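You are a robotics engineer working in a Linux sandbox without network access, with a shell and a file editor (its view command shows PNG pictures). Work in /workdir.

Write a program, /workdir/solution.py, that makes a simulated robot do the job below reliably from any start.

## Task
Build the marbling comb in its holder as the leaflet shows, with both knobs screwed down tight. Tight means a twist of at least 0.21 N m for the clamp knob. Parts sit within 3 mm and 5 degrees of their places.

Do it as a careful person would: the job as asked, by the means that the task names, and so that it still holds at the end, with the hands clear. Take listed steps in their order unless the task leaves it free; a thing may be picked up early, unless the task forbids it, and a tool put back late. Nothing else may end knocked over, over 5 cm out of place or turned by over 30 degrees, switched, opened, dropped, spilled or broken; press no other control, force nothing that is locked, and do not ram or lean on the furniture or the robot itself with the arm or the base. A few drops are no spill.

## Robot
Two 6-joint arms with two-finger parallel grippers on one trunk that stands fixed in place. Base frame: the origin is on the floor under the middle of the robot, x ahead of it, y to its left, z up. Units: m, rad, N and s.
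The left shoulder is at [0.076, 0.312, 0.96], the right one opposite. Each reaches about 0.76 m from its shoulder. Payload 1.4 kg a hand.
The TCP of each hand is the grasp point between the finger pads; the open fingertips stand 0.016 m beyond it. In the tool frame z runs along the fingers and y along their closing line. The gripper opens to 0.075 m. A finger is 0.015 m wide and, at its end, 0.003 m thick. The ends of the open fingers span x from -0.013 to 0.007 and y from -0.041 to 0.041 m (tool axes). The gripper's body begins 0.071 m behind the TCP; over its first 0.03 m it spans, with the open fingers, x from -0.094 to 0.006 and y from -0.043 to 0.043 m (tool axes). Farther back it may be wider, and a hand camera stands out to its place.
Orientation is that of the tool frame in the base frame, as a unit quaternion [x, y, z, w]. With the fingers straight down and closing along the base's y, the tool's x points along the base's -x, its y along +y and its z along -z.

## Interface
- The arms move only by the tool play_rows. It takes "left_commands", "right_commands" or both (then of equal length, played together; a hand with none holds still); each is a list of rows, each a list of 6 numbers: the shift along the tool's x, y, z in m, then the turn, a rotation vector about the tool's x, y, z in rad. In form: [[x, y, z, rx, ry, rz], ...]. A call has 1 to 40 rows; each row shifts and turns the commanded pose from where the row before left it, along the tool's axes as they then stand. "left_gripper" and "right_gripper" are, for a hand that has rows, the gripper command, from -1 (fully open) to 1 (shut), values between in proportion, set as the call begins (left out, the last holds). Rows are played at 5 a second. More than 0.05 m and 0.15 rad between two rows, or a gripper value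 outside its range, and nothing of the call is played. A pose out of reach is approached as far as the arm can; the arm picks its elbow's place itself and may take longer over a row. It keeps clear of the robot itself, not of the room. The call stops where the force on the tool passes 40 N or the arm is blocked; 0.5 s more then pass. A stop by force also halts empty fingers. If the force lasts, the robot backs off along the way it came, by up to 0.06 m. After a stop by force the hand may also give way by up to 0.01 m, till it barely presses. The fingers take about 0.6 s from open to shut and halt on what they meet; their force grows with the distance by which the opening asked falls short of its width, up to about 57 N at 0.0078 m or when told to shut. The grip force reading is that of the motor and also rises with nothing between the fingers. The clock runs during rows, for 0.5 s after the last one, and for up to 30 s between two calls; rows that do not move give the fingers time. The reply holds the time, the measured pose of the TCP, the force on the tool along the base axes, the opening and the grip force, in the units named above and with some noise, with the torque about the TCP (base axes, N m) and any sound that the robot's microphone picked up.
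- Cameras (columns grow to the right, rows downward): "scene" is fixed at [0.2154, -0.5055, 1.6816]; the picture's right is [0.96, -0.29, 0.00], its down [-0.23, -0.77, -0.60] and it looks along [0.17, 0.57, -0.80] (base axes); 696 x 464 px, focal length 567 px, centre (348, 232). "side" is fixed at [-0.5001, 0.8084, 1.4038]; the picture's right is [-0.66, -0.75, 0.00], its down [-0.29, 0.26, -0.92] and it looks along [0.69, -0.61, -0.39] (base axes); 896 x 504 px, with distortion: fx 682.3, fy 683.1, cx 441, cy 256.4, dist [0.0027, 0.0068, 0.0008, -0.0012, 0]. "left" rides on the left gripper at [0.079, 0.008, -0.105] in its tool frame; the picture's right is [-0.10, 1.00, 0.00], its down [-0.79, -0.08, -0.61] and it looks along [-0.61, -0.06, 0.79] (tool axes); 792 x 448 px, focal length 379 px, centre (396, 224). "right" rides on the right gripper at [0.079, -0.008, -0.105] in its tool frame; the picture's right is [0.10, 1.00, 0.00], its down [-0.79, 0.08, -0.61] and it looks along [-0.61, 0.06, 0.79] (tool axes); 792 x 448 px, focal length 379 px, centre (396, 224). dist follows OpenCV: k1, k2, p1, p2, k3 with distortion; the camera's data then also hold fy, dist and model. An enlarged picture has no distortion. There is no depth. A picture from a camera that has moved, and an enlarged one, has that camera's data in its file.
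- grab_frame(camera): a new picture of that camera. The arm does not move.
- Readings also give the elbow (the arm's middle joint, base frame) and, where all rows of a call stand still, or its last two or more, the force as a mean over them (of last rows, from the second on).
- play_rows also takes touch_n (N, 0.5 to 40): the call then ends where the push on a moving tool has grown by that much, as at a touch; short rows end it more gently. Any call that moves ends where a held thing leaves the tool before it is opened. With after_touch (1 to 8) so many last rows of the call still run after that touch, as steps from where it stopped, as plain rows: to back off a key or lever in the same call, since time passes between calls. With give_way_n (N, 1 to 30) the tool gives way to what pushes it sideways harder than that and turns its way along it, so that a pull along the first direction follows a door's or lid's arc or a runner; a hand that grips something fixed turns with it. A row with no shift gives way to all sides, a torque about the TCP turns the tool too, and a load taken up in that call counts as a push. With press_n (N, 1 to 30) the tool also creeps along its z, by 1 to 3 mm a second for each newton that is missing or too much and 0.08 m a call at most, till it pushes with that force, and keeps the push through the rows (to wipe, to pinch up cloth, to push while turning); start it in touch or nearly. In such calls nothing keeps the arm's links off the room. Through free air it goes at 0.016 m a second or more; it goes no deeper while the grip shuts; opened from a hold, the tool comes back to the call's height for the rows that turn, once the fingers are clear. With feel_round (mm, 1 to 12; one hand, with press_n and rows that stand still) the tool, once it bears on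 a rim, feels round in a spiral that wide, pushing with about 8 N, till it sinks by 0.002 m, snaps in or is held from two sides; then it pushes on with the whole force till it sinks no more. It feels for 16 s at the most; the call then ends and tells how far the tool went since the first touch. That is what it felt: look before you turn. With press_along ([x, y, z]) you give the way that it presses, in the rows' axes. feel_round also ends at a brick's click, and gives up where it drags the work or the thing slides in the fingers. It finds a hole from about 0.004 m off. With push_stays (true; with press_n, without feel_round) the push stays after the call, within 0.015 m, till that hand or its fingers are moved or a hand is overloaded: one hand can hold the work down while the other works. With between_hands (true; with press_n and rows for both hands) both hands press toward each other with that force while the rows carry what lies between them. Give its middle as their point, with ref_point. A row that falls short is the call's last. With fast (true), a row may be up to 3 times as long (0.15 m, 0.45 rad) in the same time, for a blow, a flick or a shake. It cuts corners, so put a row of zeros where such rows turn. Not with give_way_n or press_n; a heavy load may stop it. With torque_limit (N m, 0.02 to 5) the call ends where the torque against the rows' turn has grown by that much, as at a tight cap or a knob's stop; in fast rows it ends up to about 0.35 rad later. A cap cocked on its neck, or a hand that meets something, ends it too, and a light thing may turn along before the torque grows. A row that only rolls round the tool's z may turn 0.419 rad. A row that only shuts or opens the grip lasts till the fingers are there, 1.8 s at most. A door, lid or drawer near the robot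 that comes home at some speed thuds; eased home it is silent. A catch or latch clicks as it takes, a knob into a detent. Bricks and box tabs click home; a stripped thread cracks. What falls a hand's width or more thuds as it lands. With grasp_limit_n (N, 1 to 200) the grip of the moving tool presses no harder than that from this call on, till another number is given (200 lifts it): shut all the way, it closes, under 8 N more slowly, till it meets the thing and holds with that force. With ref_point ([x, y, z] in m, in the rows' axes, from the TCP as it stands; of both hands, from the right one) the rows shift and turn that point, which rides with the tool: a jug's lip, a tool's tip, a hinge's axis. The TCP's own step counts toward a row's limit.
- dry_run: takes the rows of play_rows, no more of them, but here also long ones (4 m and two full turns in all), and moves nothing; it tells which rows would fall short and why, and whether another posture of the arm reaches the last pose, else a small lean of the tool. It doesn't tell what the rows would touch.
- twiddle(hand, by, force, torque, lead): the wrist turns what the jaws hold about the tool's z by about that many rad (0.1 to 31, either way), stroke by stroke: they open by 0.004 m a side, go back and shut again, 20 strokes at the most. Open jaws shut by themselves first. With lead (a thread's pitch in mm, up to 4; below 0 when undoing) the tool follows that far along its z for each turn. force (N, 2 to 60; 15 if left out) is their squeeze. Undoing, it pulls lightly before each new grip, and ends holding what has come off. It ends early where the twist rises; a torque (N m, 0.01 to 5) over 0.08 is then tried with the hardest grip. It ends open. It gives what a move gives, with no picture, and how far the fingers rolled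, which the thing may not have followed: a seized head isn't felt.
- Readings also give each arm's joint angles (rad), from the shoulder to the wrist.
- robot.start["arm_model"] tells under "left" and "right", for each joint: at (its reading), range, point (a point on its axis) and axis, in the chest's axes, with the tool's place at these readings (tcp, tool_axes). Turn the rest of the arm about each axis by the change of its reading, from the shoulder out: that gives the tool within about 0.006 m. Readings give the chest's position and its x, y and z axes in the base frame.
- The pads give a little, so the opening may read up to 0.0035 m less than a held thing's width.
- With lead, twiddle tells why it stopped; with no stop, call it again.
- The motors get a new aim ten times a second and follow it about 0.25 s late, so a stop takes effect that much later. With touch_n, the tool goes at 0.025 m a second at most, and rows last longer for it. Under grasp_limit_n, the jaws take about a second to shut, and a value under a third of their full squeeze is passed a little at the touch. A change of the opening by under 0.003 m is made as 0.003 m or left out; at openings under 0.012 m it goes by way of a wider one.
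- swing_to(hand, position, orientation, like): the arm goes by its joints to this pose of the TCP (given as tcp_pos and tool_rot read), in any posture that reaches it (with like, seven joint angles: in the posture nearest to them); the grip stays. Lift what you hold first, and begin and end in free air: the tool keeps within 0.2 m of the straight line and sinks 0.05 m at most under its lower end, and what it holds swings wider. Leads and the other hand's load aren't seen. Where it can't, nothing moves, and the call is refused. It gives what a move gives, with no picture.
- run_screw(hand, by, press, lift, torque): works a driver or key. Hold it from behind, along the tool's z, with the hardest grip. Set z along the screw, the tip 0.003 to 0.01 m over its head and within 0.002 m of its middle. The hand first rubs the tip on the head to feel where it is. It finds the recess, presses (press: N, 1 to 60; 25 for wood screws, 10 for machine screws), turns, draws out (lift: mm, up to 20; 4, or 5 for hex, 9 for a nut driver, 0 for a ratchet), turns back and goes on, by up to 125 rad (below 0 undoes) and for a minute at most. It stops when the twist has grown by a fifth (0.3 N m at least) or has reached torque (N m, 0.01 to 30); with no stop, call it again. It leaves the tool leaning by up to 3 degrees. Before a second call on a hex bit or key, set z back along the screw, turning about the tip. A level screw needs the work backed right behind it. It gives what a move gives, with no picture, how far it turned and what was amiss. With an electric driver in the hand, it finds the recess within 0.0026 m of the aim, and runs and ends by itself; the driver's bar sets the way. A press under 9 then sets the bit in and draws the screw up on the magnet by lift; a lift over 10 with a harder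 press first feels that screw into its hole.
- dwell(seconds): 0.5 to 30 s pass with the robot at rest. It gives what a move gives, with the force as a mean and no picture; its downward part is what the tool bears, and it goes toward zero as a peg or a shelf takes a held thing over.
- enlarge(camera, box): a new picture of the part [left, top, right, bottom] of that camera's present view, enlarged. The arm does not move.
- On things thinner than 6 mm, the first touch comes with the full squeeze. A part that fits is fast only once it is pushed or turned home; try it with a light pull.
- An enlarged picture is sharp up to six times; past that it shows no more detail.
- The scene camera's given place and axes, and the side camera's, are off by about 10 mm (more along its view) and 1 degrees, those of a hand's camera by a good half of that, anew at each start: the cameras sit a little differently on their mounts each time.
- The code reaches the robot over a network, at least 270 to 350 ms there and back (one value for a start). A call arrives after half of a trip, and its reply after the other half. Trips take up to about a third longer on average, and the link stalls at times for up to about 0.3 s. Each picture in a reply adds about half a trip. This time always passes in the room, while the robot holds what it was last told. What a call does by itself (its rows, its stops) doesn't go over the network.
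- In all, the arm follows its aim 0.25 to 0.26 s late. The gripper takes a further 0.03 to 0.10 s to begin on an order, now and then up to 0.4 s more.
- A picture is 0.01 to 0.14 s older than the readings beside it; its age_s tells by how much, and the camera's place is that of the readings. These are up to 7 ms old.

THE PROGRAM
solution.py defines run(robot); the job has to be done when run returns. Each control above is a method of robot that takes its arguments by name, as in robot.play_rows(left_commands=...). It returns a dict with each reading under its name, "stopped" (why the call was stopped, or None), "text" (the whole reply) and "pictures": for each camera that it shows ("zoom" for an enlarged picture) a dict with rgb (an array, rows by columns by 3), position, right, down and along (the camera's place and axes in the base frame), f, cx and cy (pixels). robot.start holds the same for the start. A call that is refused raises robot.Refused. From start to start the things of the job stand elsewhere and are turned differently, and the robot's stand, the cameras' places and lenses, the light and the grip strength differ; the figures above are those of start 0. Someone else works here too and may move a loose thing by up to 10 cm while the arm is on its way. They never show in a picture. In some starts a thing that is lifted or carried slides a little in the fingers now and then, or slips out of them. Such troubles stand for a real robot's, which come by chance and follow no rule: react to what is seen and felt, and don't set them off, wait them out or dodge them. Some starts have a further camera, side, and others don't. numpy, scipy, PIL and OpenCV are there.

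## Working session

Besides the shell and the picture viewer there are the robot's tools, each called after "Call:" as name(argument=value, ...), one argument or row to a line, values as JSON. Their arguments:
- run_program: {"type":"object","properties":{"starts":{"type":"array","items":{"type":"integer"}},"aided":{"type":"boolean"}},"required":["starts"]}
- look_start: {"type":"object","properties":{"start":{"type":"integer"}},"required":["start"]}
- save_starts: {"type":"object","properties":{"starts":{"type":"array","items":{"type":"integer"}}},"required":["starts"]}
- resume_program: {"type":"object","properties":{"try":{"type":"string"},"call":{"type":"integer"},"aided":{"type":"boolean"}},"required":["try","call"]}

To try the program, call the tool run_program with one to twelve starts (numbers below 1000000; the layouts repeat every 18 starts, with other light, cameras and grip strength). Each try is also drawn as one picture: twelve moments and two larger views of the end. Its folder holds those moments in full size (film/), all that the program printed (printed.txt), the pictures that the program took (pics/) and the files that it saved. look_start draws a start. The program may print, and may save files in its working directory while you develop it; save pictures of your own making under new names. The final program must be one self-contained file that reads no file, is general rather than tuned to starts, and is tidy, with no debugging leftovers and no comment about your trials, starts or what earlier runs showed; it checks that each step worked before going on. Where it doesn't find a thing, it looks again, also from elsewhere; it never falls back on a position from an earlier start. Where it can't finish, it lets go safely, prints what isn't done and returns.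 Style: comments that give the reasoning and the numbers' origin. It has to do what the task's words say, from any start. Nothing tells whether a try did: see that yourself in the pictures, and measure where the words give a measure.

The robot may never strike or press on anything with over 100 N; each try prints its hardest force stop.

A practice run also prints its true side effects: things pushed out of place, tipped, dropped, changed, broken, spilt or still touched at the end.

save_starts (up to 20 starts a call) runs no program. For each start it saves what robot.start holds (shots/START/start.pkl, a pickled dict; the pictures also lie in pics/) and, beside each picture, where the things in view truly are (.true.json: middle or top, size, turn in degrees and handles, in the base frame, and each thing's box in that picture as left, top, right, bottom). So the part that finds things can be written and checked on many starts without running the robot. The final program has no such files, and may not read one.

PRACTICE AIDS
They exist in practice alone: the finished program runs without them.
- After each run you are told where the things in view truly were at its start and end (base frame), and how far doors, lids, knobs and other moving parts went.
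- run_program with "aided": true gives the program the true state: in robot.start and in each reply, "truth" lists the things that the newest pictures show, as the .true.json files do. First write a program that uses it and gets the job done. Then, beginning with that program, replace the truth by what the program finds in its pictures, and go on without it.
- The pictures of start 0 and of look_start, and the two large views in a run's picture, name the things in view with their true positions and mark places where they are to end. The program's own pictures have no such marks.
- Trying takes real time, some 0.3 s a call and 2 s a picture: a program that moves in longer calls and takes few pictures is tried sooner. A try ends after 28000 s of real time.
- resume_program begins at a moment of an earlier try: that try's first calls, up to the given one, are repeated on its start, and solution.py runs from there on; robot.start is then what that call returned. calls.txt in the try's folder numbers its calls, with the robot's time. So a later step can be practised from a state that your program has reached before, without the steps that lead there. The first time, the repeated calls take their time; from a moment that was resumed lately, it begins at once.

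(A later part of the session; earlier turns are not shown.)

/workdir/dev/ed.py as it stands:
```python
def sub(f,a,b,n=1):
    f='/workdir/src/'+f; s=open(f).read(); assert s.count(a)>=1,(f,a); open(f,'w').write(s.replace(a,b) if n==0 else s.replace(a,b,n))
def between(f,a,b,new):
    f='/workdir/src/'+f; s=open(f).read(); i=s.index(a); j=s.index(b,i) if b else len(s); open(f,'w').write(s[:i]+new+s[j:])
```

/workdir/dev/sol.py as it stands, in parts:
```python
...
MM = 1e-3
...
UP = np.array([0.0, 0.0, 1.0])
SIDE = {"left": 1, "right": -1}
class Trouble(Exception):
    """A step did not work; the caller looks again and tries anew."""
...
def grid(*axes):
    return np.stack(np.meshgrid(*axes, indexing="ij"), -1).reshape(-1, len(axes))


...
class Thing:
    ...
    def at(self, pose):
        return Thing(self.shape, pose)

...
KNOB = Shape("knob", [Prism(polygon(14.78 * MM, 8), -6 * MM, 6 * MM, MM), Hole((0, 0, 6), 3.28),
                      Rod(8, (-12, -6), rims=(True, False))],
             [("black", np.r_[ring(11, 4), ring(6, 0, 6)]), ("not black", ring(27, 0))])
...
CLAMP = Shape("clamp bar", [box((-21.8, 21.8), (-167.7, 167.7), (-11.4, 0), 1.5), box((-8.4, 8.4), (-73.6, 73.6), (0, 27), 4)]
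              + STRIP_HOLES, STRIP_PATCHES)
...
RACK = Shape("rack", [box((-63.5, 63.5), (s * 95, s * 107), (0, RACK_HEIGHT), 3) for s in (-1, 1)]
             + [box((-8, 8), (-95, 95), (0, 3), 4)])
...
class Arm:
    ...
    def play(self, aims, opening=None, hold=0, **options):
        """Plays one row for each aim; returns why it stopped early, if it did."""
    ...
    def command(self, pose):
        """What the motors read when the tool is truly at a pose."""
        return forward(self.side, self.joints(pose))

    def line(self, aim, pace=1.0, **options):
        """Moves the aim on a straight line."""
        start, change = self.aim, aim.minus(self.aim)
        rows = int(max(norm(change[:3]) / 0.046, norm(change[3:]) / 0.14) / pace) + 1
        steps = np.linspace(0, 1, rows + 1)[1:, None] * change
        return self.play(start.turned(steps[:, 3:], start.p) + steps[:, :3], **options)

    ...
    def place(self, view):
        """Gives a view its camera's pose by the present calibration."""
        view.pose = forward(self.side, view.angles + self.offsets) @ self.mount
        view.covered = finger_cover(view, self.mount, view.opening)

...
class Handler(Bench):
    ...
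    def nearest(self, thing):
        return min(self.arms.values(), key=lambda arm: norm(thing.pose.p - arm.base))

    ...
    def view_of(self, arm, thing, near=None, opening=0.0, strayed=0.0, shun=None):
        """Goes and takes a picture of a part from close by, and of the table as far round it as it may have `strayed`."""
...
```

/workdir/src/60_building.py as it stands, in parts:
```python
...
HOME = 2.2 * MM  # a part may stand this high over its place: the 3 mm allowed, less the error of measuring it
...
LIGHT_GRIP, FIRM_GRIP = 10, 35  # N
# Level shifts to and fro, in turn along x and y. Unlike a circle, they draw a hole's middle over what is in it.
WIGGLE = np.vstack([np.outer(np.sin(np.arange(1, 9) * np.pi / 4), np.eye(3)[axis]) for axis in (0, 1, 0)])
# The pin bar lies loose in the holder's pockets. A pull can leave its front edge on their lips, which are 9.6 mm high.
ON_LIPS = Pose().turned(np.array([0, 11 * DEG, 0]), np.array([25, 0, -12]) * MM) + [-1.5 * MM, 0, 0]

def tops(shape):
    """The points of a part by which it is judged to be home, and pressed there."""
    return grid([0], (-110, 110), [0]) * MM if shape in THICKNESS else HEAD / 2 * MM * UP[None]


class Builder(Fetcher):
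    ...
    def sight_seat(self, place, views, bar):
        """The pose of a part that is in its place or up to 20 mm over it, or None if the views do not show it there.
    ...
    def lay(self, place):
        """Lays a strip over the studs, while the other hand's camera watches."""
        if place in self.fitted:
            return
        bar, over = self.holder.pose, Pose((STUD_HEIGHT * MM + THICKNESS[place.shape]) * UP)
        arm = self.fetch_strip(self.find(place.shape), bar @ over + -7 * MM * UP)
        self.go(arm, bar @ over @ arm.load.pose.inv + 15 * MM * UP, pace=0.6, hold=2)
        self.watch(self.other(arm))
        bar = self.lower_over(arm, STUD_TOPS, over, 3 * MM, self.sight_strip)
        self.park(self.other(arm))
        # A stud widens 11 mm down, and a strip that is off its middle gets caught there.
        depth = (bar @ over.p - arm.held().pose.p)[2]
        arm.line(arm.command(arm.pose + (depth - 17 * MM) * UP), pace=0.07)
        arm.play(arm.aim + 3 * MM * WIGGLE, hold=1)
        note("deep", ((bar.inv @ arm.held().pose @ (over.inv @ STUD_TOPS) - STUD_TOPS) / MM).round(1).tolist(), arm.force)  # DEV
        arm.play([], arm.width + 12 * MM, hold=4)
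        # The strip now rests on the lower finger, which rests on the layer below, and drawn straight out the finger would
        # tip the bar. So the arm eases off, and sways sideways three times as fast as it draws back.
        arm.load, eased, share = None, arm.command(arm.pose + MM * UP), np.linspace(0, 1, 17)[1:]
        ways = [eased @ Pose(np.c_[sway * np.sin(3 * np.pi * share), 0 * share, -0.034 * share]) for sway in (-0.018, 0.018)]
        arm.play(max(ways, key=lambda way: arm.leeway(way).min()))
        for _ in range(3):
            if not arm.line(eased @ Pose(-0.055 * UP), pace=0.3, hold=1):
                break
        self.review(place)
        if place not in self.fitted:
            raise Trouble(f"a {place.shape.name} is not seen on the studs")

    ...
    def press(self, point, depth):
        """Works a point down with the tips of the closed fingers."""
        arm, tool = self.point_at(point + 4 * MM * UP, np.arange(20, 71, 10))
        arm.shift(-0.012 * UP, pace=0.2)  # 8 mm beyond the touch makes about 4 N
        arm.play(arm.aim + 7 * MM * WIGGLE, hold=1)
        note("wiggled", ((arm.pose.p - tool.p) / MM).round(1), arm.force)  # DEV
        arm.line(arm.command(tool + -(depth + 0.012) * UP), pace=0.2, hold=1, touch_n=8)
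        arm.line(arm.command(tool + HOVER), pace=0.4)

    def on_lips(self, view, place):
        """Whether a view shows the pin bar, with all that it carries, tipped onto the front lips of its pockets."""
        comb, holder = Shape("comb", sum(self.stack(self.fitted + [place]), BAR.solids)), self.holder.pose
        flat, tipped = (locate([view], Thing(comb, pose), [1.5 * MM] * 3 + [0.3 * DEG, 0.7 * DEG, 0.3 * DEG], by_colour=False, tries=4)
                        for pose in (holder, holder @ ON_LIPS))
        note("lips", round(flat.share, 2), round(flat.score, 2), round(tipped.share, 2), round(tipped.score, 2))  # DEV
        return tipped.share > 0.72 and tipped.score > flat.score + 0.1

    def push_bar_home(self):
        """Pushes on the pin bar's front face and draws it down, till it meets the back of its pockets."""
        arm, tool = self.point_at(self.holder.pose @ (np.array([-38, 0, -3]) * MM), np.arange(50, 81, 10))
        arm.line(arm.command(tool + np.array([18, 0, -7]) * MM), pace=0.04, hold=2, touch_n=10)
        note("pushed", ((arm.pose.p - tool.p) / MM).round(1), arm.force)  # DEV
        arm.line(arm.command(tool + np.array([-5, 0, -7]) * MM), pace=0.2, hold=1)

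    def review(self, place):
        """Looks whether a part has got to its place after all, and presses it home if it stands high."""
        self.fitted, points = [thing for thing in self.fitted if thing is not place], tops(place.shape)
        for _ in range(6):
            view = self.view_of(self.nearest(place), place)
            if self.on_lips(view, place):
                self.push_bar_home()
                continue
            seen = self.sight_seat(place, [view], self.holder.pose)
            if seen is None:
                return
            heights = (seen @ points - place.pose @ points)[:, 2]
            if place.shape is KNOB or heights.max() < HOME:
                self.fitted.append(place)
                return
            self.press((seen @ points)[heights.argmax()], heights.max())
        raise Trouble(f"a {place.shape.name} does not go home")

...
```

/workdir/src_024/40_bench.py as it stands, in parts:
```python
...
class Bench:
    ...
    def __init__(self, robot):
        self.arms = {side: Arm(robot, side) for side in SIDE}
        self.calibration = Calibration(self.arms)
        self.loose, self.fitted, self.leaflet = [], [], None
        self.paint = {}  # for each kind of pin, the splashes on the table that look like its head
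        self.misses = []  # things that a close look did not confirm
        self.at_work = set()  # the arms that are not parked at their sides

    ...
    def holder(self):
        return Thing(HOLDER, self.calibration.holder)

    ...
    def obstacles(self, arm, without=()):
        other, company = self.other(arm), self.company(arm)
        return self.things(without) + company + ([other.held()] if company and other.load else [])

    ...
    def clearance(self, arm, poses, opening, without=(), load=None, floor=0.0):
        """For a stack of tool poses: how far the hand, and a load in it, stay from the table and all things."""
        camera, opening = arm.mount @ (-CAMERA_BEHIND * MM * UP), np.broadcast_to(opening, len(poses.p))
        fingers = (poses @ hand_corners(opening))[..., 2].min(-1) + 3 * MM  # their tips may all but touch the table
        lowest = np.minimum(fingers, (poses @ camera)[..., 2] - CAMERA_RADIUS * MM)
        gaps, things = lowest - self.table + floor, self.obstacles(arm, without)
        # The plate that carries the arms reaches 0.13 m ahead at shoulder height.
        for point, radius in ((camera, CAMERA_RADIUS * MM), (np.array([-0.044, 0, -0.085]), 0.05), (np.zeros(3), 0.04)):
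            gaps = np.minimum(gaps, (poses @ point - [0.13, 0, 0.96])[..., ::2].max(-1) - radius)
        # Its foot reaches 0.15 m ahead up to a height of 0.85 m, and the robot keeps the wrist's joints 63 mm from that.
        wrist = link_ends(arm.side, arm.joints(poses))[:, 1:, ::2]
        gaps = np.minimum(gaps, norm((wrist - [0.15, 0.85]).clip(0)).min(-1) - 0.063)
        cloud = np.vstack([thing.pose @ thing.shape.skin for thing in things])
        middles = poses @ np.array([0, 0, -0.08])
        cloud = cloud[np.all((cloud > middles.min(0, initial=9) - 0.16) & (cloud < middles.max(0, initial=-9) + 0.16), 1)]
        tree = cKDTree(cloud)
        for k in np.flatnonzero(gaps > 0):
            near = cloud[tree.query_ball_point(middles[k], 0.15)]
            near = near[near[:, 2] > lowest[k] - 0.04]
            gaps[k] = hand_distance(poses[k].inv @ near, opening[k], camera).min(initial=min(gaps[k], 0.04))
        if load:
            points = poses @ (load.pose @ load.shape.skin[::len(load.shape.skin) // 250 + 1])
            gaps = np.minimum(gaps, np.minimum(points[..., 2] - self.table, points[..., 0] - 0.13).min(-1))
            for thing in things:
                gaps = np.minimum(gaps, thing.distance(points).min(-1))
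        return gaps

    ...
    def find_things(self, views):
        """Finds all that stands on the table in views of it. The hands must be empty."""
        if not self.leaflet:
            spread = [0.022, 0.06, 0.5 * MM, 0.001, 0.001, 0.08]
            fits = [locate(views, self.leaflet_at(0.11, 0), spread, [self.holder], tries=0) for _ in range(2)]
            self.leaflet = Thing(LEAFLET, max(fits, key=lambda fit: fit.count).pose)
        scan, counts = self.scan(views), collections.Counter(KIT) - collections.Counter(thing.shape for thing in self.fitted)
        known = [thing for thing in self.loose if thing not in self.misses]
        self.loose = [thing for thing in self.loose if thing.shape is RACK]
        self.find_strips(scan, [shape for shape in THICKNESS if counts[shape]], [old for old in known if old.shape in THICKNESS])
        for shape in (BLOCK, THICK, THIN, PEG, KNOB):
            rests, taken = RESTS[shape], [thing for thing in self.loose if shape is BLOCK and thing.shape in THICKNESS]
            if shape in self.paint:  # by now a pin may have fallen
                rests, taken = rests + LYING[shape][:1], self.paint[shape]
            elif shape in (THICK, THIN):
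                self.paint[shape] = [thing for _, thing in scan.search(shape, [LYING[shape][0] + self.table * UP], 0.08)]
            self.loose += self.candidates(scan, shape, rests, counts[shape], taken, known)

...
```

```bash
cd /workdir; cat > dev/p1.py <<'EOF'
from ed import *
F='60_building.py'
between(F,'# Level shifts to and fro','# The pin bar lies loose','''# Level shifts to and fro, in turn along x and y. Unlike a circle, they draw a hole's middle over what is in it.
# An arm gives way far more sideways than outward, so those along y are twice as long.
WIGGLE = np.vstack([np.outer(np.sin(np.arange(1, 9) * np.pi / 4), way) for way in ((1, 0, 0), (0, 2, 0), (1, 0, 0))])
''')
between(F,'        # The strip now rests on the lower finger','        self.review(place)','''        # The strip now rests on the lower finger, and that on the layer below. Under the clamp bar's weight, a finger
        # that is drawn straight out tips the pin bar; so the arm eases off, and slides out along the bar as well.
        arm.load, eased = None, arm.pose + MM * UP
        aside = SIDE[arm.side] * (place.shape is CLAMP)
        way = np.r_[np.linspace((0, 10 * aside, 0), (0, 20 * aside, 0), 2), np.linspace((-4, 27 * aside, 0), (-40, 85 * aside, 0), 8)]
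        arm.play(arm.command(eased + way * MM))
        for _ in range(3):
            if not arm.line(arm.command(eased + way[-1] * MM + [-0.018, 0, 0]), pace=0.3, hold=1):
                break
''')
sub(F,'arm.play(arm.aim + 7 * MM * WIGGLE, hold=1)','arm.play(arm.aim + 5 * MM * WIGGLE, hold=1)')
sub(F,'grid([0], (-110, 110), [0]) * MM if shape','grid([0], (-106, 106), [0]) * MM if shape')
between(F,'''        for _ in range(6):
            view = self.view_of(self.nearest(place)''','        raise Trouble(f"a {place.shape.name} does not go home")','''        self.unsure = [place.at(place.pose + 14 * MM * UP)]
        for _ in range(6):
            view = self.view_of(self.nearest(place), place)
            if self.on_lips(view, place):
                self.push_bar_home()
                continue
            seen = self.sight_seat(place, [view], self.holder.pose)
            if seen is None:
                return
            heights = (seen @ points - place.pose @ points)[:, 2]
            if place.shape is KNOB or heights.max() < HOME:
                self.fitted, self.unsure = self.fitted + [place], []
                return
            self.unsure = [place.at(seen)]
            self.press((seen @ points)[heights.argmax()], heights.max())
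''')
F='40_bench.py'
sub(F,'''        self.at_work = set()''','''        self.unsure = []  # a part that may or may not be on the comb, for the hands to keep clear of
        self.at_work = set()''')
sub(F,'self.obstacles(arm, without)\n        # The plate','self.obstacles(arm, without) + self.unsure\n        # The plate')
sub(F,'''        self.loose = [thing for thing in self.loose if thing.shape is RACK]''','''        self.loose, self.unsure = [thing for thing in self.loose if thing.shape is RACK], []''')
EOF
cd dev; python p1.py; cd ..; python build.py lib; X="toil" W=150 dev/ev.sh 024 104 | head -120
```

```text
: STEP 13 guide peg 69.8 35
20: inspect guide peg 0.96 259 0.75 [ 2.1 1.7 0.3 1.1 -0.4 1.6] at [ 79.6 -62.8 7.8] 0.0
20: toil [0.74 0.44]
21: inspect clamp bar 0.94 375 0.73 [-0.1 -1.2 1.8 0.4 -0.5 -0.5] at [-217.6 29.6 23.4] 0.0
21: PLAN clamp bar right 0.2 [ 0. 60.2976 19.5885] [ 122. -122. -11.] None
22: hover 0.86 75 [-0.2 0. 0.9] [ 0.4 -1.7 -2.1]
22: took clamp bar 18.0 17.6
22: STROKE right 0.025 [56. 13. 7.] [ 22. -84. 0.] 4 0.035 to [ 82. -102.]
22: raked [-0.2 1.9 -1. ]
23: inspect guide peg 0.98 308 0.9 [23. 16.1 0.1 -1. 0.5 25.1] at [104.5 -77. 7.9] 0.0349353856976528
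23: STROKE right 0.049 [ 58. -30. 7.] [ 31. -124. 0.] 19 0.035 to [ 103. -181.]
23: raked [2.8 1.4 4.8]
24: inspect guide peg 0.99 283 0.85 [ 5.6 -24.7 1.6 -0.3 1.4 12.1] at [ 108.1 -180.2 9.5] 0.0511313023206339
24: STROKE right 0.026 [ 66. -131. 6.] [ 19. -56. 0.] 37 0.035 to [ 103. -208.]
24: raked [-1.7 3.6 -0.8]
25: inspect guide peg 0.95 237 0.8 [ 3.4 -0.4 -0.3 0.2 -1. -11.6] at [ 107.7 -201.7 9.2] 0.032141202717722216
25: STROKE right 0.0 [ 77. -185. 5.] [ 69. -72. 0.] -40 0.035 to [ 164. -262.]
25: raked [0.8 0.1 0.7]
26: inspect guide peg 0.68 182 0.68 [ 24.7 -10.8 -0.4 2.3 -1.1 -52.9] at [ 174.3 -258.7 8.8] 0.04570460171262624
26: inspect guide peg 0.66 178 0.7 [ 24.9 -10.8 -0.5 2.1 -6.9 -50.9] at [ 174.5 -258.7 8.7] 0.07570460171262625
26: STROKE right 0.164 [ 213. -264. 6.] [-138. 23. 0.] -10 0.035 to [ 67. -237.]
26: raked [ 1.2 -3. -3.3]
27: inspect guide peg 0.59 99 0.63 [ -25.8 3.4 -0.1 0.3 -0.3 -174.7] at [ 67.8 -238.2 8.8] 0.05249999999999992
27: inspect guide peg 0.61 104 0.58 [ -23.7 4.7 -1.6 3.3 0.6 -169.2] at [ 69.9 -237. 7.2] 0.08249999999999992
28: inspect guide peg 0.66 180 0.64 [-29.2 5.3 -0.2 0.9 -1.1 -30.9] at [ 64.4 -236.2 8.6] 0.12249999999999993
28: inspect guide peg 0.63 201 0.74 [-27.2 5.3 -2.3 1.9 -6. -31.2] at [ 66.4 -236.3 6.5] 0.1524999999999999
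28: STROKE right 0.043 [ 118. -241. 7.] [-74. 22. 0.] -23 0.09 to [ 32. -222.]
28: raked [-0.9 -0.8 -3.4]
29: inspect guide peg 0.64 202 0.45 [ 0.5 2.3 -1.6 0.2 -1.4 -14.1] at [ 40.8 -223. 7. ] 0.0338596859451181
29: inspect guide peg 0.58 185 0.49 [ -1.4 2.5 -0.3 0.1 -2.8 -11.9] at [ 38.9 -222.8 8.3] 0.0638596859451181
30: inspect guide peg 0.66 147 0.58 [ 0.5 0.1 -1.8 -0.4 -0.3 -127.5] at [ 40.7 -225.2 6.8] 0.1038596859451181
30: inspect guide peg 0.64 206 0.62 [ 0.4 -0.5 -1.9 3.1 -5.5 56.5] at [ 40.6 -225.8 6.7] 0.1338596859451181
30: STROKE right 0.039 [ 81. -216. 8.] [-105. -10. 0.] 4 0.09 to [ -33. -231.]
30: raked [-0.6 0.5 -2.2]
31: inspect guide peg 0.6 186 0.44 [ -5.9 0.4 -0.4 0.3 1.1 -179. ] at [ -20.5 -229.1 6.4] 0.04350159378240154
31: inspect guide peg 0.61 191 0.48 [ -6. 0.2 -0.2 3.1 4.8 -178.8] at [ -20.7 -229.3 6.6] 0.07350159378240154
32: inspect guide peg 0.71 230 0.59 [ -8.5 0.3 -1.3 4.5 1.8 126.8] at [ -23.2 -229.2 5.5] 0.11350159378240154
32: inspect guide peg 0.71 233 0.59 [ -8.8 0.3 -0.8 4.8 2. 126.6] at [ -23.4 -229.1 6. ] 0.14350159378240154
33: inspect guide peg 0.62 168 0.47 [ 0.9 2.6 0.2 -4. -1.6 16.8] at [ -22.5 -226.6 6.2] 0.0
33: inspect guide peg 0.61 196 0.52 [ 1. 2.8 -0.1 1.2 -7. 12.6] at [ -22.4 -226.3 5.8] 0.03
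34: inspect guide peg 0.74 198 0.41 [ 2.1 2.9 -0.1 1.2 -0.1 89.2] at [ -21.2 -226.3 5.8] 0.07
34: inspect guide peg 0.77 201 0.41 [ 2.1 2.9 -0.1 0.7 0.5 89.1] at [ -21.2 -226.2 5.9] 0.1
34: toil [0.44 0.14]
35: inspect clamp bar 0.87 353 0.91 [ 0.1 -2.6 -1.1 0. -0.5 -0. ] at [-193.8 -2.8 22.9] 0.0
35: PLAN clamp bar right 0.2 [-0. 40. 19.3] [ 127. -127. -0.] None
36: hover 0.87 55 [-0.8 -0.5 1.5] [ 0.3 -2.2 2.5]
37: hover 0.88 56 [0.1 0.1 0.2] [ 0. 0.1 -0.1]
37: took clamp bar 18.0 17.6
37: STROKE right 0.034 [ 4. -228. 6.] [-44. -1. 0.] -13 0.09 to [ -47. -220.]
37: raked [-0.1 -1.6 -2.2]
38: inspect guide peg 0.58 189 0.41 [ -6.3 -2.2 0.1 0.8 0.1 -98. ] at [ -46.6 -223.4 5.9] 0.03153908496490558
38: inspect guide peg 0.6 195 0.42 [ -6.4 -2.2 0.2 0.1 1.7 -96.2] at [ -46.7 -223.4 6. ] 0.06153908496490558
39: inspect guide peg 0.6 161 0.52 [ -5.2 -3.6 -1.1 1.2 -0.2 -81. ] at [ -45.5 -224.8 4.8] 0.10153908496490559
39: inspect guide peg 0.67 210 0.57 [ -5. -3.7 -1.3 4.9 -3.7 -80.6] at [ -45.3 -224.9 4.6] 0.13153908496490557
39: STROKE right 0.028 [ -15. -265. 8.] [-40. 39. 0.] 49 0.035 to [ -73. -200.]
39: raked [-1.4 2.3 -1.9]
40: inspect guide peg 0.58 170 0.63 [-8. 9.8 1.2 0.4 -0.4 -7.3] at [ -73.8 -196.1 5.8] 0.034341931737443314
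40: inspect guide peg 0.59 169 0.6 [-7.8 9.8 0.9 0.3 0.9 -7.3] at [ -73.6 -196.1 5.5] 0.06434193173744332
41: inspect guide peg 0.55 180 0.63 [-7.3 6.8 0. -1.3 2.3 50.4] at [ -73.1 -199.1 4.6] 0.10434193173744333
41: inspect guide peg 0.67 215 0.55 [-7.2 6.9 0. -5.9 9.4 50.3] at [ -73. -199. 4.6] 0.13434193173744333
41: STROKE right 0.031 [ -36. -245. 7.] [-55. 47. 0.] -9 0.035 to [ -98. -194.]
41: raked [-1. -0.5 -0.9]
42: inspect guide peg 0.57 180 0.53 [ -4.2 3.2 0.8 1.3 0.2 -67.5] at [ -96.1 -192.1 5.4] 0.03141966544568025
42: inspect guide peg 0.62 200 0.58 [ -4.3 2.7 1.5 5.5 -9.3 -65.9] at [ -96.2 -192.6 6.1] 0.06141966544568025
43: inspect guide peg 0.7 221 0.58 [ -1.6 4.5 0.4 11.3 -10.1 -116.8] at [ -93.4 -190.8 5. ] 0.10141966544568026
43: inspect guide peg 0.68 215 0.51 [ -2.2 5.4 1.6 1.7 -9.7 -115.7] at [ -94. -189.9 6.2] 0.13141966544568026
44: inspect guide peg 0.41 132 0.41 [ 0.6 -0.8 0.3 7.3 -1.5 -157.6] at [ -92.8 -191.6 5.3] 0.0
44: inspect guide peg 0.42 133 0.5 [ -0.7 -0. -0. 3.2 0.3 -159.6] at [ -94.2 -190.8 5. ] 0.03
45: inspect guide peg 0.38 125 0.02 [-23.5 -0.7 0.5 1.9 2.6 -33.5] at [-117. -191. 5.6] 0.07
45: inspect guide peg 0.7 189 0.29 [-1.2 -2.4 -0.1 -4.1 -3. 18.1] at [ -94.7 -193.2 5. ] 0.1
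45: PLAN guide peg right 0.58 [12.3101 -0. 2.1706] [ 0. 100. 0.] [ 0.4697 -0.4373 0.7586]
46: hover 0.53 174 [-0.2 1.2 0.3] [-0.4 0.3 -1.1]
46: took guide peg 16.0 14.8
47: inspect guide peg 0.42 111 0.58 [ -0. 0.7 0.2 6.1 -1.5 -147.1] at [-163. -374.3 7.7] 0.0
47: inspect guide peg 0.39 105 0.62 [ -0.3 0.3 -0.9 -2.1 1.7 -144.3] at [-163.3 -374.7 6.6] 0.03
48: inspect guide peg 0.52 130 0.38 [ 1.1 -0.2 -1. 0.8 -1.2 -102.8] at [-161.9 -375.2 6.5] 0.07
48: inspect guide peg 0.61 164 0.54 [ 1.7 -0.8 -1.4 2.6 -16.7 -101.9] at [-161.4 -375.9 6.1] 0.1
48: TROUBLE a guide peg is not where it was insert:2180/fetch_for:2067/fetch:2016/inspect:1693
49: seated guide peg 0.22 56 0.02 [-0.4 0. 12.1 0.3 0.4 -0. ]
59: strip cork strip [np.float64(0.51), np.float64(0.43), np.float64(0.41), np.float64(0.43)]
59: strip clamp bar [np.float64(0.62), np.float64(0.39), np.float64(0.41), np.float64(0.36)]
60: inspect guide peg 0.98 59 0.71 [ 13.8 12. -1.5 -4.8 4.3 -43.4] at [-20.9 243.2 5. ] 0.0
60: toil [0.57 0.86]
61: inspect clamp bar 0.9 365 0.8 [-1.2 -1.2 3.3 -0.1 2.4 -0.3] at [-192.3 -3.3 23.5] 0.0
61: TROUBLE a clamp bar is out of reach insert:2180/fetch_for:2067/fetch:2022/rake:1988/fetch:2025
62: seated guide peg 0.21 52 0.02 [-0.5 -0.4 11.6 0.4 0.4 -0. ]
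72: strip cork strip [np.float64(0.55), np.float64(0.42), np.float64(0.37), np.float64(0.41)]
72: strip clamp bar [np.float64(0.61), np.float64(0.37), np.float64(0.4), np.float64(0.33)]
73: inspect guide peg 0.97 170 0.7 [ 11.2 13.6 1.1 1.2 0.5 -40.9] at [-22.5 245.4 7.8] 0.0
73: toil [0.55 0.85]
74: inspect clamp bar 0.88 336 0.87 [-0.7 1.2 0.7 0.2 0.2 0.1] at [-192.2 -2.7 22.9] 0.0
74: TROUBLE a clamp bar is out of reach insert:2180/fetch_for:2067/fetch:2022/rake:1988/fetch:2025
75: seated guide peg 0.22 56 0.01 [-0.1 0. 11.3 -0.2 0.3 0. ]
85: strip cork strip [np.float64(0.57), np.float64(0.46), np.float64(0.44), np.float64(0.47)]
85: strip clamp bar [np.float64(0.56), np.float64(0.4), np.float64(0.39), np.float64(0.37)]
86: inspect guide peg 0.47 154 0.71 [ 1.3 0.3 0.4 -1.7 0.5 21.5] at [-163.2 -373.9 6.5] 0.0
86: inspect guide peg 0.55 180 0.61 [ 2.1 -0.2 -0.4 3.6 5.1 25.6] at [-162.4 -374.4 5.7] 0.03
87: inspect guide peg 0.54 137 0.6 [ 3.6 -0.7 -0.4 0.7 -1.3 97.5] at [-161. -374.9 5.7] 0.07
87: inspect guide peg 0.56 148 0.68 [ 3.8 -0.3 -0.7 1. -7.6 97.4] at [-160.8 -374.6 5.5] 0.1
87: TROUBLE a guide peg is not where it was insert:2180/fetch_for:2067/fetch:2016/inspect:1693
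88: seated guide peg 0.26 65 0.02 [-1.7 0.5 12.7 0.4 -0.5 0. ]
98: strip cork strip [np.float64(0.62), np.float64(0.44), np.float64(0.41), np.float64(0.43)]
98: strip clamp bar [np.float64(0.71), np.float64(0.43), np.float64(0.35), np.float64(0.34)]
99: inspect guide peg 0.25 61 0.44 [-5.2 -3.3 -0.5 1.1 -0.6 2.3] at [-185. 227.9 7.5] 0.0
99: inspect guide peg 0.32 61 0.0 [ -4.8 7.9 1.7 2.2 1.6 -132.1] at [-184.3 239.1 9.8] 0.03
100: inspect guide peg 0.41 104 0.47 [-0.4 -7.3 -0.9 -2. -3.8 -3. ] at [-180.2 223.7 7.1] 0.07
100: inspect guide peg 0.37 91 0.4 [ 5.2 -11.3 -1.3 2. -0.9 28.7] at [-174.8 219.7 6.8] 0.1
100: TROUBLE a guide peg is not where it was insert:2180/fetch_for:2067/fetch:2018/inspect:1693
101: seated guide peg 0.21 50 0.01 [-0.3 -1.4 3.6 1.7 -1.3 0. ]
111: strip cork strip [np.float64(0.54), np.float64(0.43), np.float64(0.4), np.float64(0.43)]
111: strip clamp bar [np.float64(0.52), np.float64(0.44), np.float64(0.42), np.float64(0.24)]
112: inspect guide peg 0.33 81 0.45 [ 6.2 -5.8 -0.5 -0.3 0.5 4.6] at [-174.6 223.4 7.1] 0.0
112: inspect guide peg 0.33 112 0.45 [ 6.3 -3.2 -0.3 2.4 -0.5 -113.5] at [-174.4 226. 7.3] 0.03
113: inspect guide peg 0.42 101 0.33 [ -0.8 -0.7 0.2 0.5 -1.2 -86. ] at [-181.4 228.7 7.8] 0.07
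113: inspect guide peg 0.39 103 0.25 [ -2.1 -4.3 -0.6 -6.1 6.8 -101.6] at [-182.8 225.1 7. ] 0.1
113: TROUBLE a guide peg is not where it was insert:2180/fetch_for:2067/fetch:2016/inspect:1693
113: GIVEN UP 13
123: strip cork strip [np.float64(0.59), np.float64(0.46), np.float64(0.44), np.float64(0.44)]
123: strip clamp bar [np.float64(0.6), np.float64(0.39), np.float64(0.42), np.float64(0.3)]
123: STEP 14 guide peg 1192.6 469
```

```bash
cd /workdir; ls; ls runs | tail -30; wc -l src/*; cat dev/sv.py
```

```text
build.py
dev
pics
runs
shots
solution.py
solution_023.py
src
src_021
src_023
src_024
start0
v
021_start69
021_start70
022_start4
023_start72
023_start74
023_start76
023_start77
023_start78
023_start80
023_start81
023_start83
023_start85
023_start86
023_start88
023_start89
024_start100
024_start101
024_start102
024_start104
024_start105
024_start106
024_start122
024_start140
024_start91
024_start93
024_start97
024_start98
025_start97
026_start77
027_start77
    42 src/05_dev.py
   306 src/10_geometry.py
   269 src/20_vision.py
   107 src/25_parts.py
   359 src/30_arm.py
   357 src/40_bench.py
   400 src/50_handling.py
   192 src/55_raking.py
   530 src/60_building.py
     9 src/90_run.py
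  2571 total
from common import *
import sys,time
from sol import *
def mkview(rgb,pose,f=379.3,cx=396,cy=224,white=None):
    return View(dict(rgb=rgb,f=f,cx=cx,cy=cy,right=[1,0,0],down=[0,1,0],along=[0,0,1],position=[0,0,0]),pose,white)
def survey(s):
    d=pickle.load(open(glob.glob(f'/workdir/runs/00[89]_start{s}/survey.pkl')[0],'rb')); V=[]
    for r in d['views']:
        v=mkview(r['rgb'],Pose(r['p'],r['R'])); v.covered=np.unpackbits(r['covered']).reshape(448,792)>0; v.side=r['side']; V.append(v)
    return level(d['x'][:3],d['x'][3]),V
def top(V,z,x0=0.25,x1=0.85,y0=-0.55,y1=0.55,res=0.002):
    xs=np.arange(x1,x0,-res); ys=np.arange(y1,y0,-res); X=grid(xs,ys,[z]); C=[]; W=[]
    for v in V:
        uv=v.project(X); ok=v.shows(uv); c=v.sample('rgb',uv)/v.white*190; d=X-v.pose.p
        C.append(c); W.append(ok*(np.abs(d[:,2])/norm(d))**8/norm(d)**2)
    C=np.array(C); W=np.array(W); W=(W/(W.max(0)+1e-12))**6
    return np.clip((C*W[...,None]).sum(0)/(W.sum(0)[:,None]+1e-9),0,255).astype(np.uint8).reshape(len(xs),len(ys),3)
def dots(v,things,scale=1,others=(),im=None):
    im=cv2.resize(np.clip((v.rgb/65025.)**.75*255,0,255).astype(np.uint8),None,fx=scale,fy=scale,interpolation=cv2.INTER_CUBIC) if im is None else im
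    for t in things:
        P,T=outline(v,t,others)
        for uv in v.project(t.pose@P): cv2.circle(im,tuple(int(round(x)) for x in ((uv+0.5)*scale-0.5)*8),5,(0,255,0),-1,cv2.LINE_AA,3)
    return im
def crop(v,things,X,w,size=(390,300)):
    k=size[0]/(v.f*w/norm(X-v.pose.p)); c=v.project(X); M=np.array([[k,0,size[0]/2-k*c[0]],[0,k,size[1]/2-k*c[1]]])
    im=cv2.warpAffine(np.clip((v.rgb/65025.)**.7*255,0,255).astype(np.uint8),M,size,flags=cv2.INTER_CUBIC)
    for t in things:
        P,T=outline(v,t)
        for uv in v.project(t.pose@P): cv2.circle(im,tuple(int(round(x)) for x in (M@np.r_[uv,1])*8),6,(0,255,0),-1,cv2.LINE_AA,3)
    return im
def zooms(path):
    d=pickle.load(open(path,'rb')); V=[]
    for r in d['views']:
        v=mkview(r['rgb'],Pose(r['p'],r['R']),r['f'],*(r['c']+.5),white=r['white']); h,w=r['rgb'].shape[:2]; v.covered=np.unpackbits(r['covered'])[:h*w].reshape(h,w)>0; v.side=r['side']; V.append(v)
    return level(d['x'][:3],d['x'][3]),V
def shapefit(views,make,x0,sig,pose,spread,reaches=(10,6,4,3,3),others=(),free=0.0006):
    """make(x)->solids ; joint fit of shape, pose and a small per-view image shift"""
    x=np.array(x0,float); n=len(x); sig=np.array(sig,float); spread=np.array(spread,float); y=np.zeros(6); sh=np.zeros((len(views),2))
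    def P(y): return pose.turned(y[3:],pose.p)+y[:3]
    for reach in reaches:
        th=Thing(Shape('',make(x)),P(y)); rows=[]
        for k,v in enumerate(views):
            eye=th.pose.inv@v.pose.p; sl=max(1,v.f/379/2.5)
            def pts(x): return [np.concatenate(c) for c in zip(*[e for s in make(x) for e in s.edges(eye)])]
            p,t=pts(x); W=th.pose@p; seen=v.shows(v.project(W),3)&~th.hides(v.pose.p,W,-0.3*MM)
            for o in others: seen&=~o.hides(v.pose.p,W)
            if seen.sum()<10: continue
            c0=v.centre.copy(); v.centre=c0+sh[k]
            nrm,pl,st=find_edges(v,W[seen],t[seen]@th.pose.R.T,reach*sl); f0=(v.project(W[seen])*nrm).sum(1); J=np.zeros((seen.sum(),n+6+2*len(views)))
            for i in range(n):
                for e in (1e-4,-1e-4):
                    q=pts(x+e*np.eye(n)[i])[0]
                    if len(q)==len(p): J[:,i]=((v.project(th.pose@q[seen])*nrm).sum(1)-f0)/e; break
            for i in range(6): J[:,n+i]=((v.project(P(y+1e-6*np.eye(6)[i])@p[seen])*nrm).sum(1)-f0)/1e-6
            J[:,n+6+2*k:n+8+2*k]=nrm; v.centre=c0
            rows.append((J/sl,(pl-f0[:,None])/sl,st))
        J,G,S=map(np.concatenate,zip(*rows)); d=np.zeros(J.shape[1])
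        s=np.r_[sig,spread,np.repeat([free*v.f/norm(v.pose.p-pose.p) for v in views],2)]; cur=np.r_[x-x0,y,sh.ravel()]
        for it in range(1,8):
            w_=max(.8,reach*.6**it); g=G-(J@d)[:,None]; W=np.minimum(S/12,1)/(1+(g/w_)**2)**2; pk=np.arange(len(g)),W.argmax(1)
            A=J.T*W[pk]/w_**2; d+=np.linalg.solve(A@J+np.diag(s**-2.),A@g[pk]-(cur+d)/s**2)
        x+=d[:n]; y+=d[n:n+6]; sh+=d[n+6:].reshape(-1,2)
    print('share',round(np.mean((np.abs(g[pk])<1.2)&(S[pk]>0)),2),'x',x.round(2),'p',P(y).p,'rot',(turn_vector(P(y).R)/DEG).round(1))
    return Thing(Shape('',make(x)),P(y)),sh
def replay(run):
    """all hand views of a run, as recorded (pose by the calibration of that moment)"""
    recs=pickle.load(open(run+'/views.pkl','rb')); fs=[f for f in sorted(glob.glob(run+'/pics/*.png'),key=lambda f:int(f.split('/')[-1].split('_')[0])) if not f.split('/')[-1].startswith('000') and 'scene' not in f and 'side' not in f]
    assert len(fs)>=len(recs),(len(fs),len(recs))
    class L:
        def __len__(s): return len(recs)
        def __getitem__(s,i):
            r=recs[i]; v=View(load_pic(fs[i]),Pose(r['p'],r['R']),r['white']); v.side,v.angles,v.opening=r['side'],r['angles'],r['opening']
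            v.mount=Pose(*r['mount']) if 'mount' in r else nominal_mount(v.side)
            v.covered=finger_cover(v,v.mount,v.opening); return v
    return L()
class _R: start=load_start(0)
def bench(layout):
    """a Bench as after the survey of that layout, and its views"""
    path=sorted(glob.glob(f'/workdir/runs/01[1-3]_start{layout+18}/survey.pkl'))[-1]; H,V=zooms(path); d=pickle.load(open(path,'rb'))
    b=Bench(_R); b.calibration.holder=H
    for h,(o,p,R,w) in d['arms'].items(): a=b.arms[h]; a.offsets,a.mount,a.white=o,Pose(p,R),w
    b.x=d['x']; return b,V
LAYOUTS=[k for k in range(18) if glob.glob(f'/workdir/runs/01[1-3]_start{k+18}/survey.pkl')]
def work(layout):
    """a Work with the things found (cached), and the survey's views"""
    b,V=bench(layout); b.__class__=globals().get('Builder',Handler); S={x.name:x for x in (THICK,THIN,PEG,KNOB,CORK,CLAMP,BLOCK,RACK,LEAFLET)}
    T=[Thing(S[n],Pose(p,R)) for n,p,R in pickle.load(open(f'/workdir/v/things{layout}.pkl','rb'))]
    b.loose,b.leaflet=T[:-1],T[-1]; return b,V
SHAPES={x.name:x for x in list(globals().values()) if isinstance(x,Shape)}
def sheet(run,picks=None,n=3,out='/workdir/v/k.png',scale=.8,over=True):
    """the kept views of a run with their fitted things drawn in"""
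    if not run.startswith('/'): run=glob.glob(f'/workdir/runs/{run.replace("_","_start")}')[0]
    K=pickle.load(open(run+'/kept.pkl','rb')); L=replay(run); ims=[]
    K=K if picks is None else K[picks] if isinstance(picks,slice) else [k for k in K if k[0] in picks]
    for i,ts in K:
        v=L[i]; T=[Thing(SHAPES[a],Pose(p,R)) for a,p,R in ts if a in SHAPES]
        im=dots(v,T if over else [],scale*792/v.size[0])[::-1,::-1].copy(); cv2.putText(im,str(i),(5,20),0,.7,(255,0,255),2); ims.append(im)
    montage(ims,n,out); return [k[0] for k in K]
def kept(run,i):
    run=glob.glob(f'/workdir/runs/{run.replace("_","_start")}')[0]; K=pickle.load(open(run+'/kept.pkl','rb'))
    return replay(run)[i],[Thing(SHAPES[a],Pose(p,R)) for j,ts in K if j==i for a,p,R in ts]
class _Rob:
    Refused=RuntimeError; calls=0
    def __init__(s): s.start=load_start(0)
    def dwell(s,**k): return dict(load_start(0))
def state(run,name):
    """the Builder at a checkpoint of a run (arms read as in start 0), and all its views"""
    r=glob.glob(f'/workdir/runs/{run.replace("_","_start")}')[0]; b=restore(Builder,_Rob(),pickle.load(open(f'{r}/state_{name}.pkl','rb')))
    for a in b.arms.values(): a.read=a.aim
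    return b,replay(r)
def plain(run,picks,n=3,scale=.55):
    L=replay(glob.glob(f'/workdir/runs/{run.replace("_","_start")}')[0]); ims=[]
    for i in picks:
        v=L[i]; im=dots(v,[],scale*792/v.size[0])[::-1,::-1].copy(); cv2.putText(im,str(i),(5,20),0,.7,(255,0,255),2); ims.append(im)
    montage(ims,n,'/workdir/v/k.png')
```

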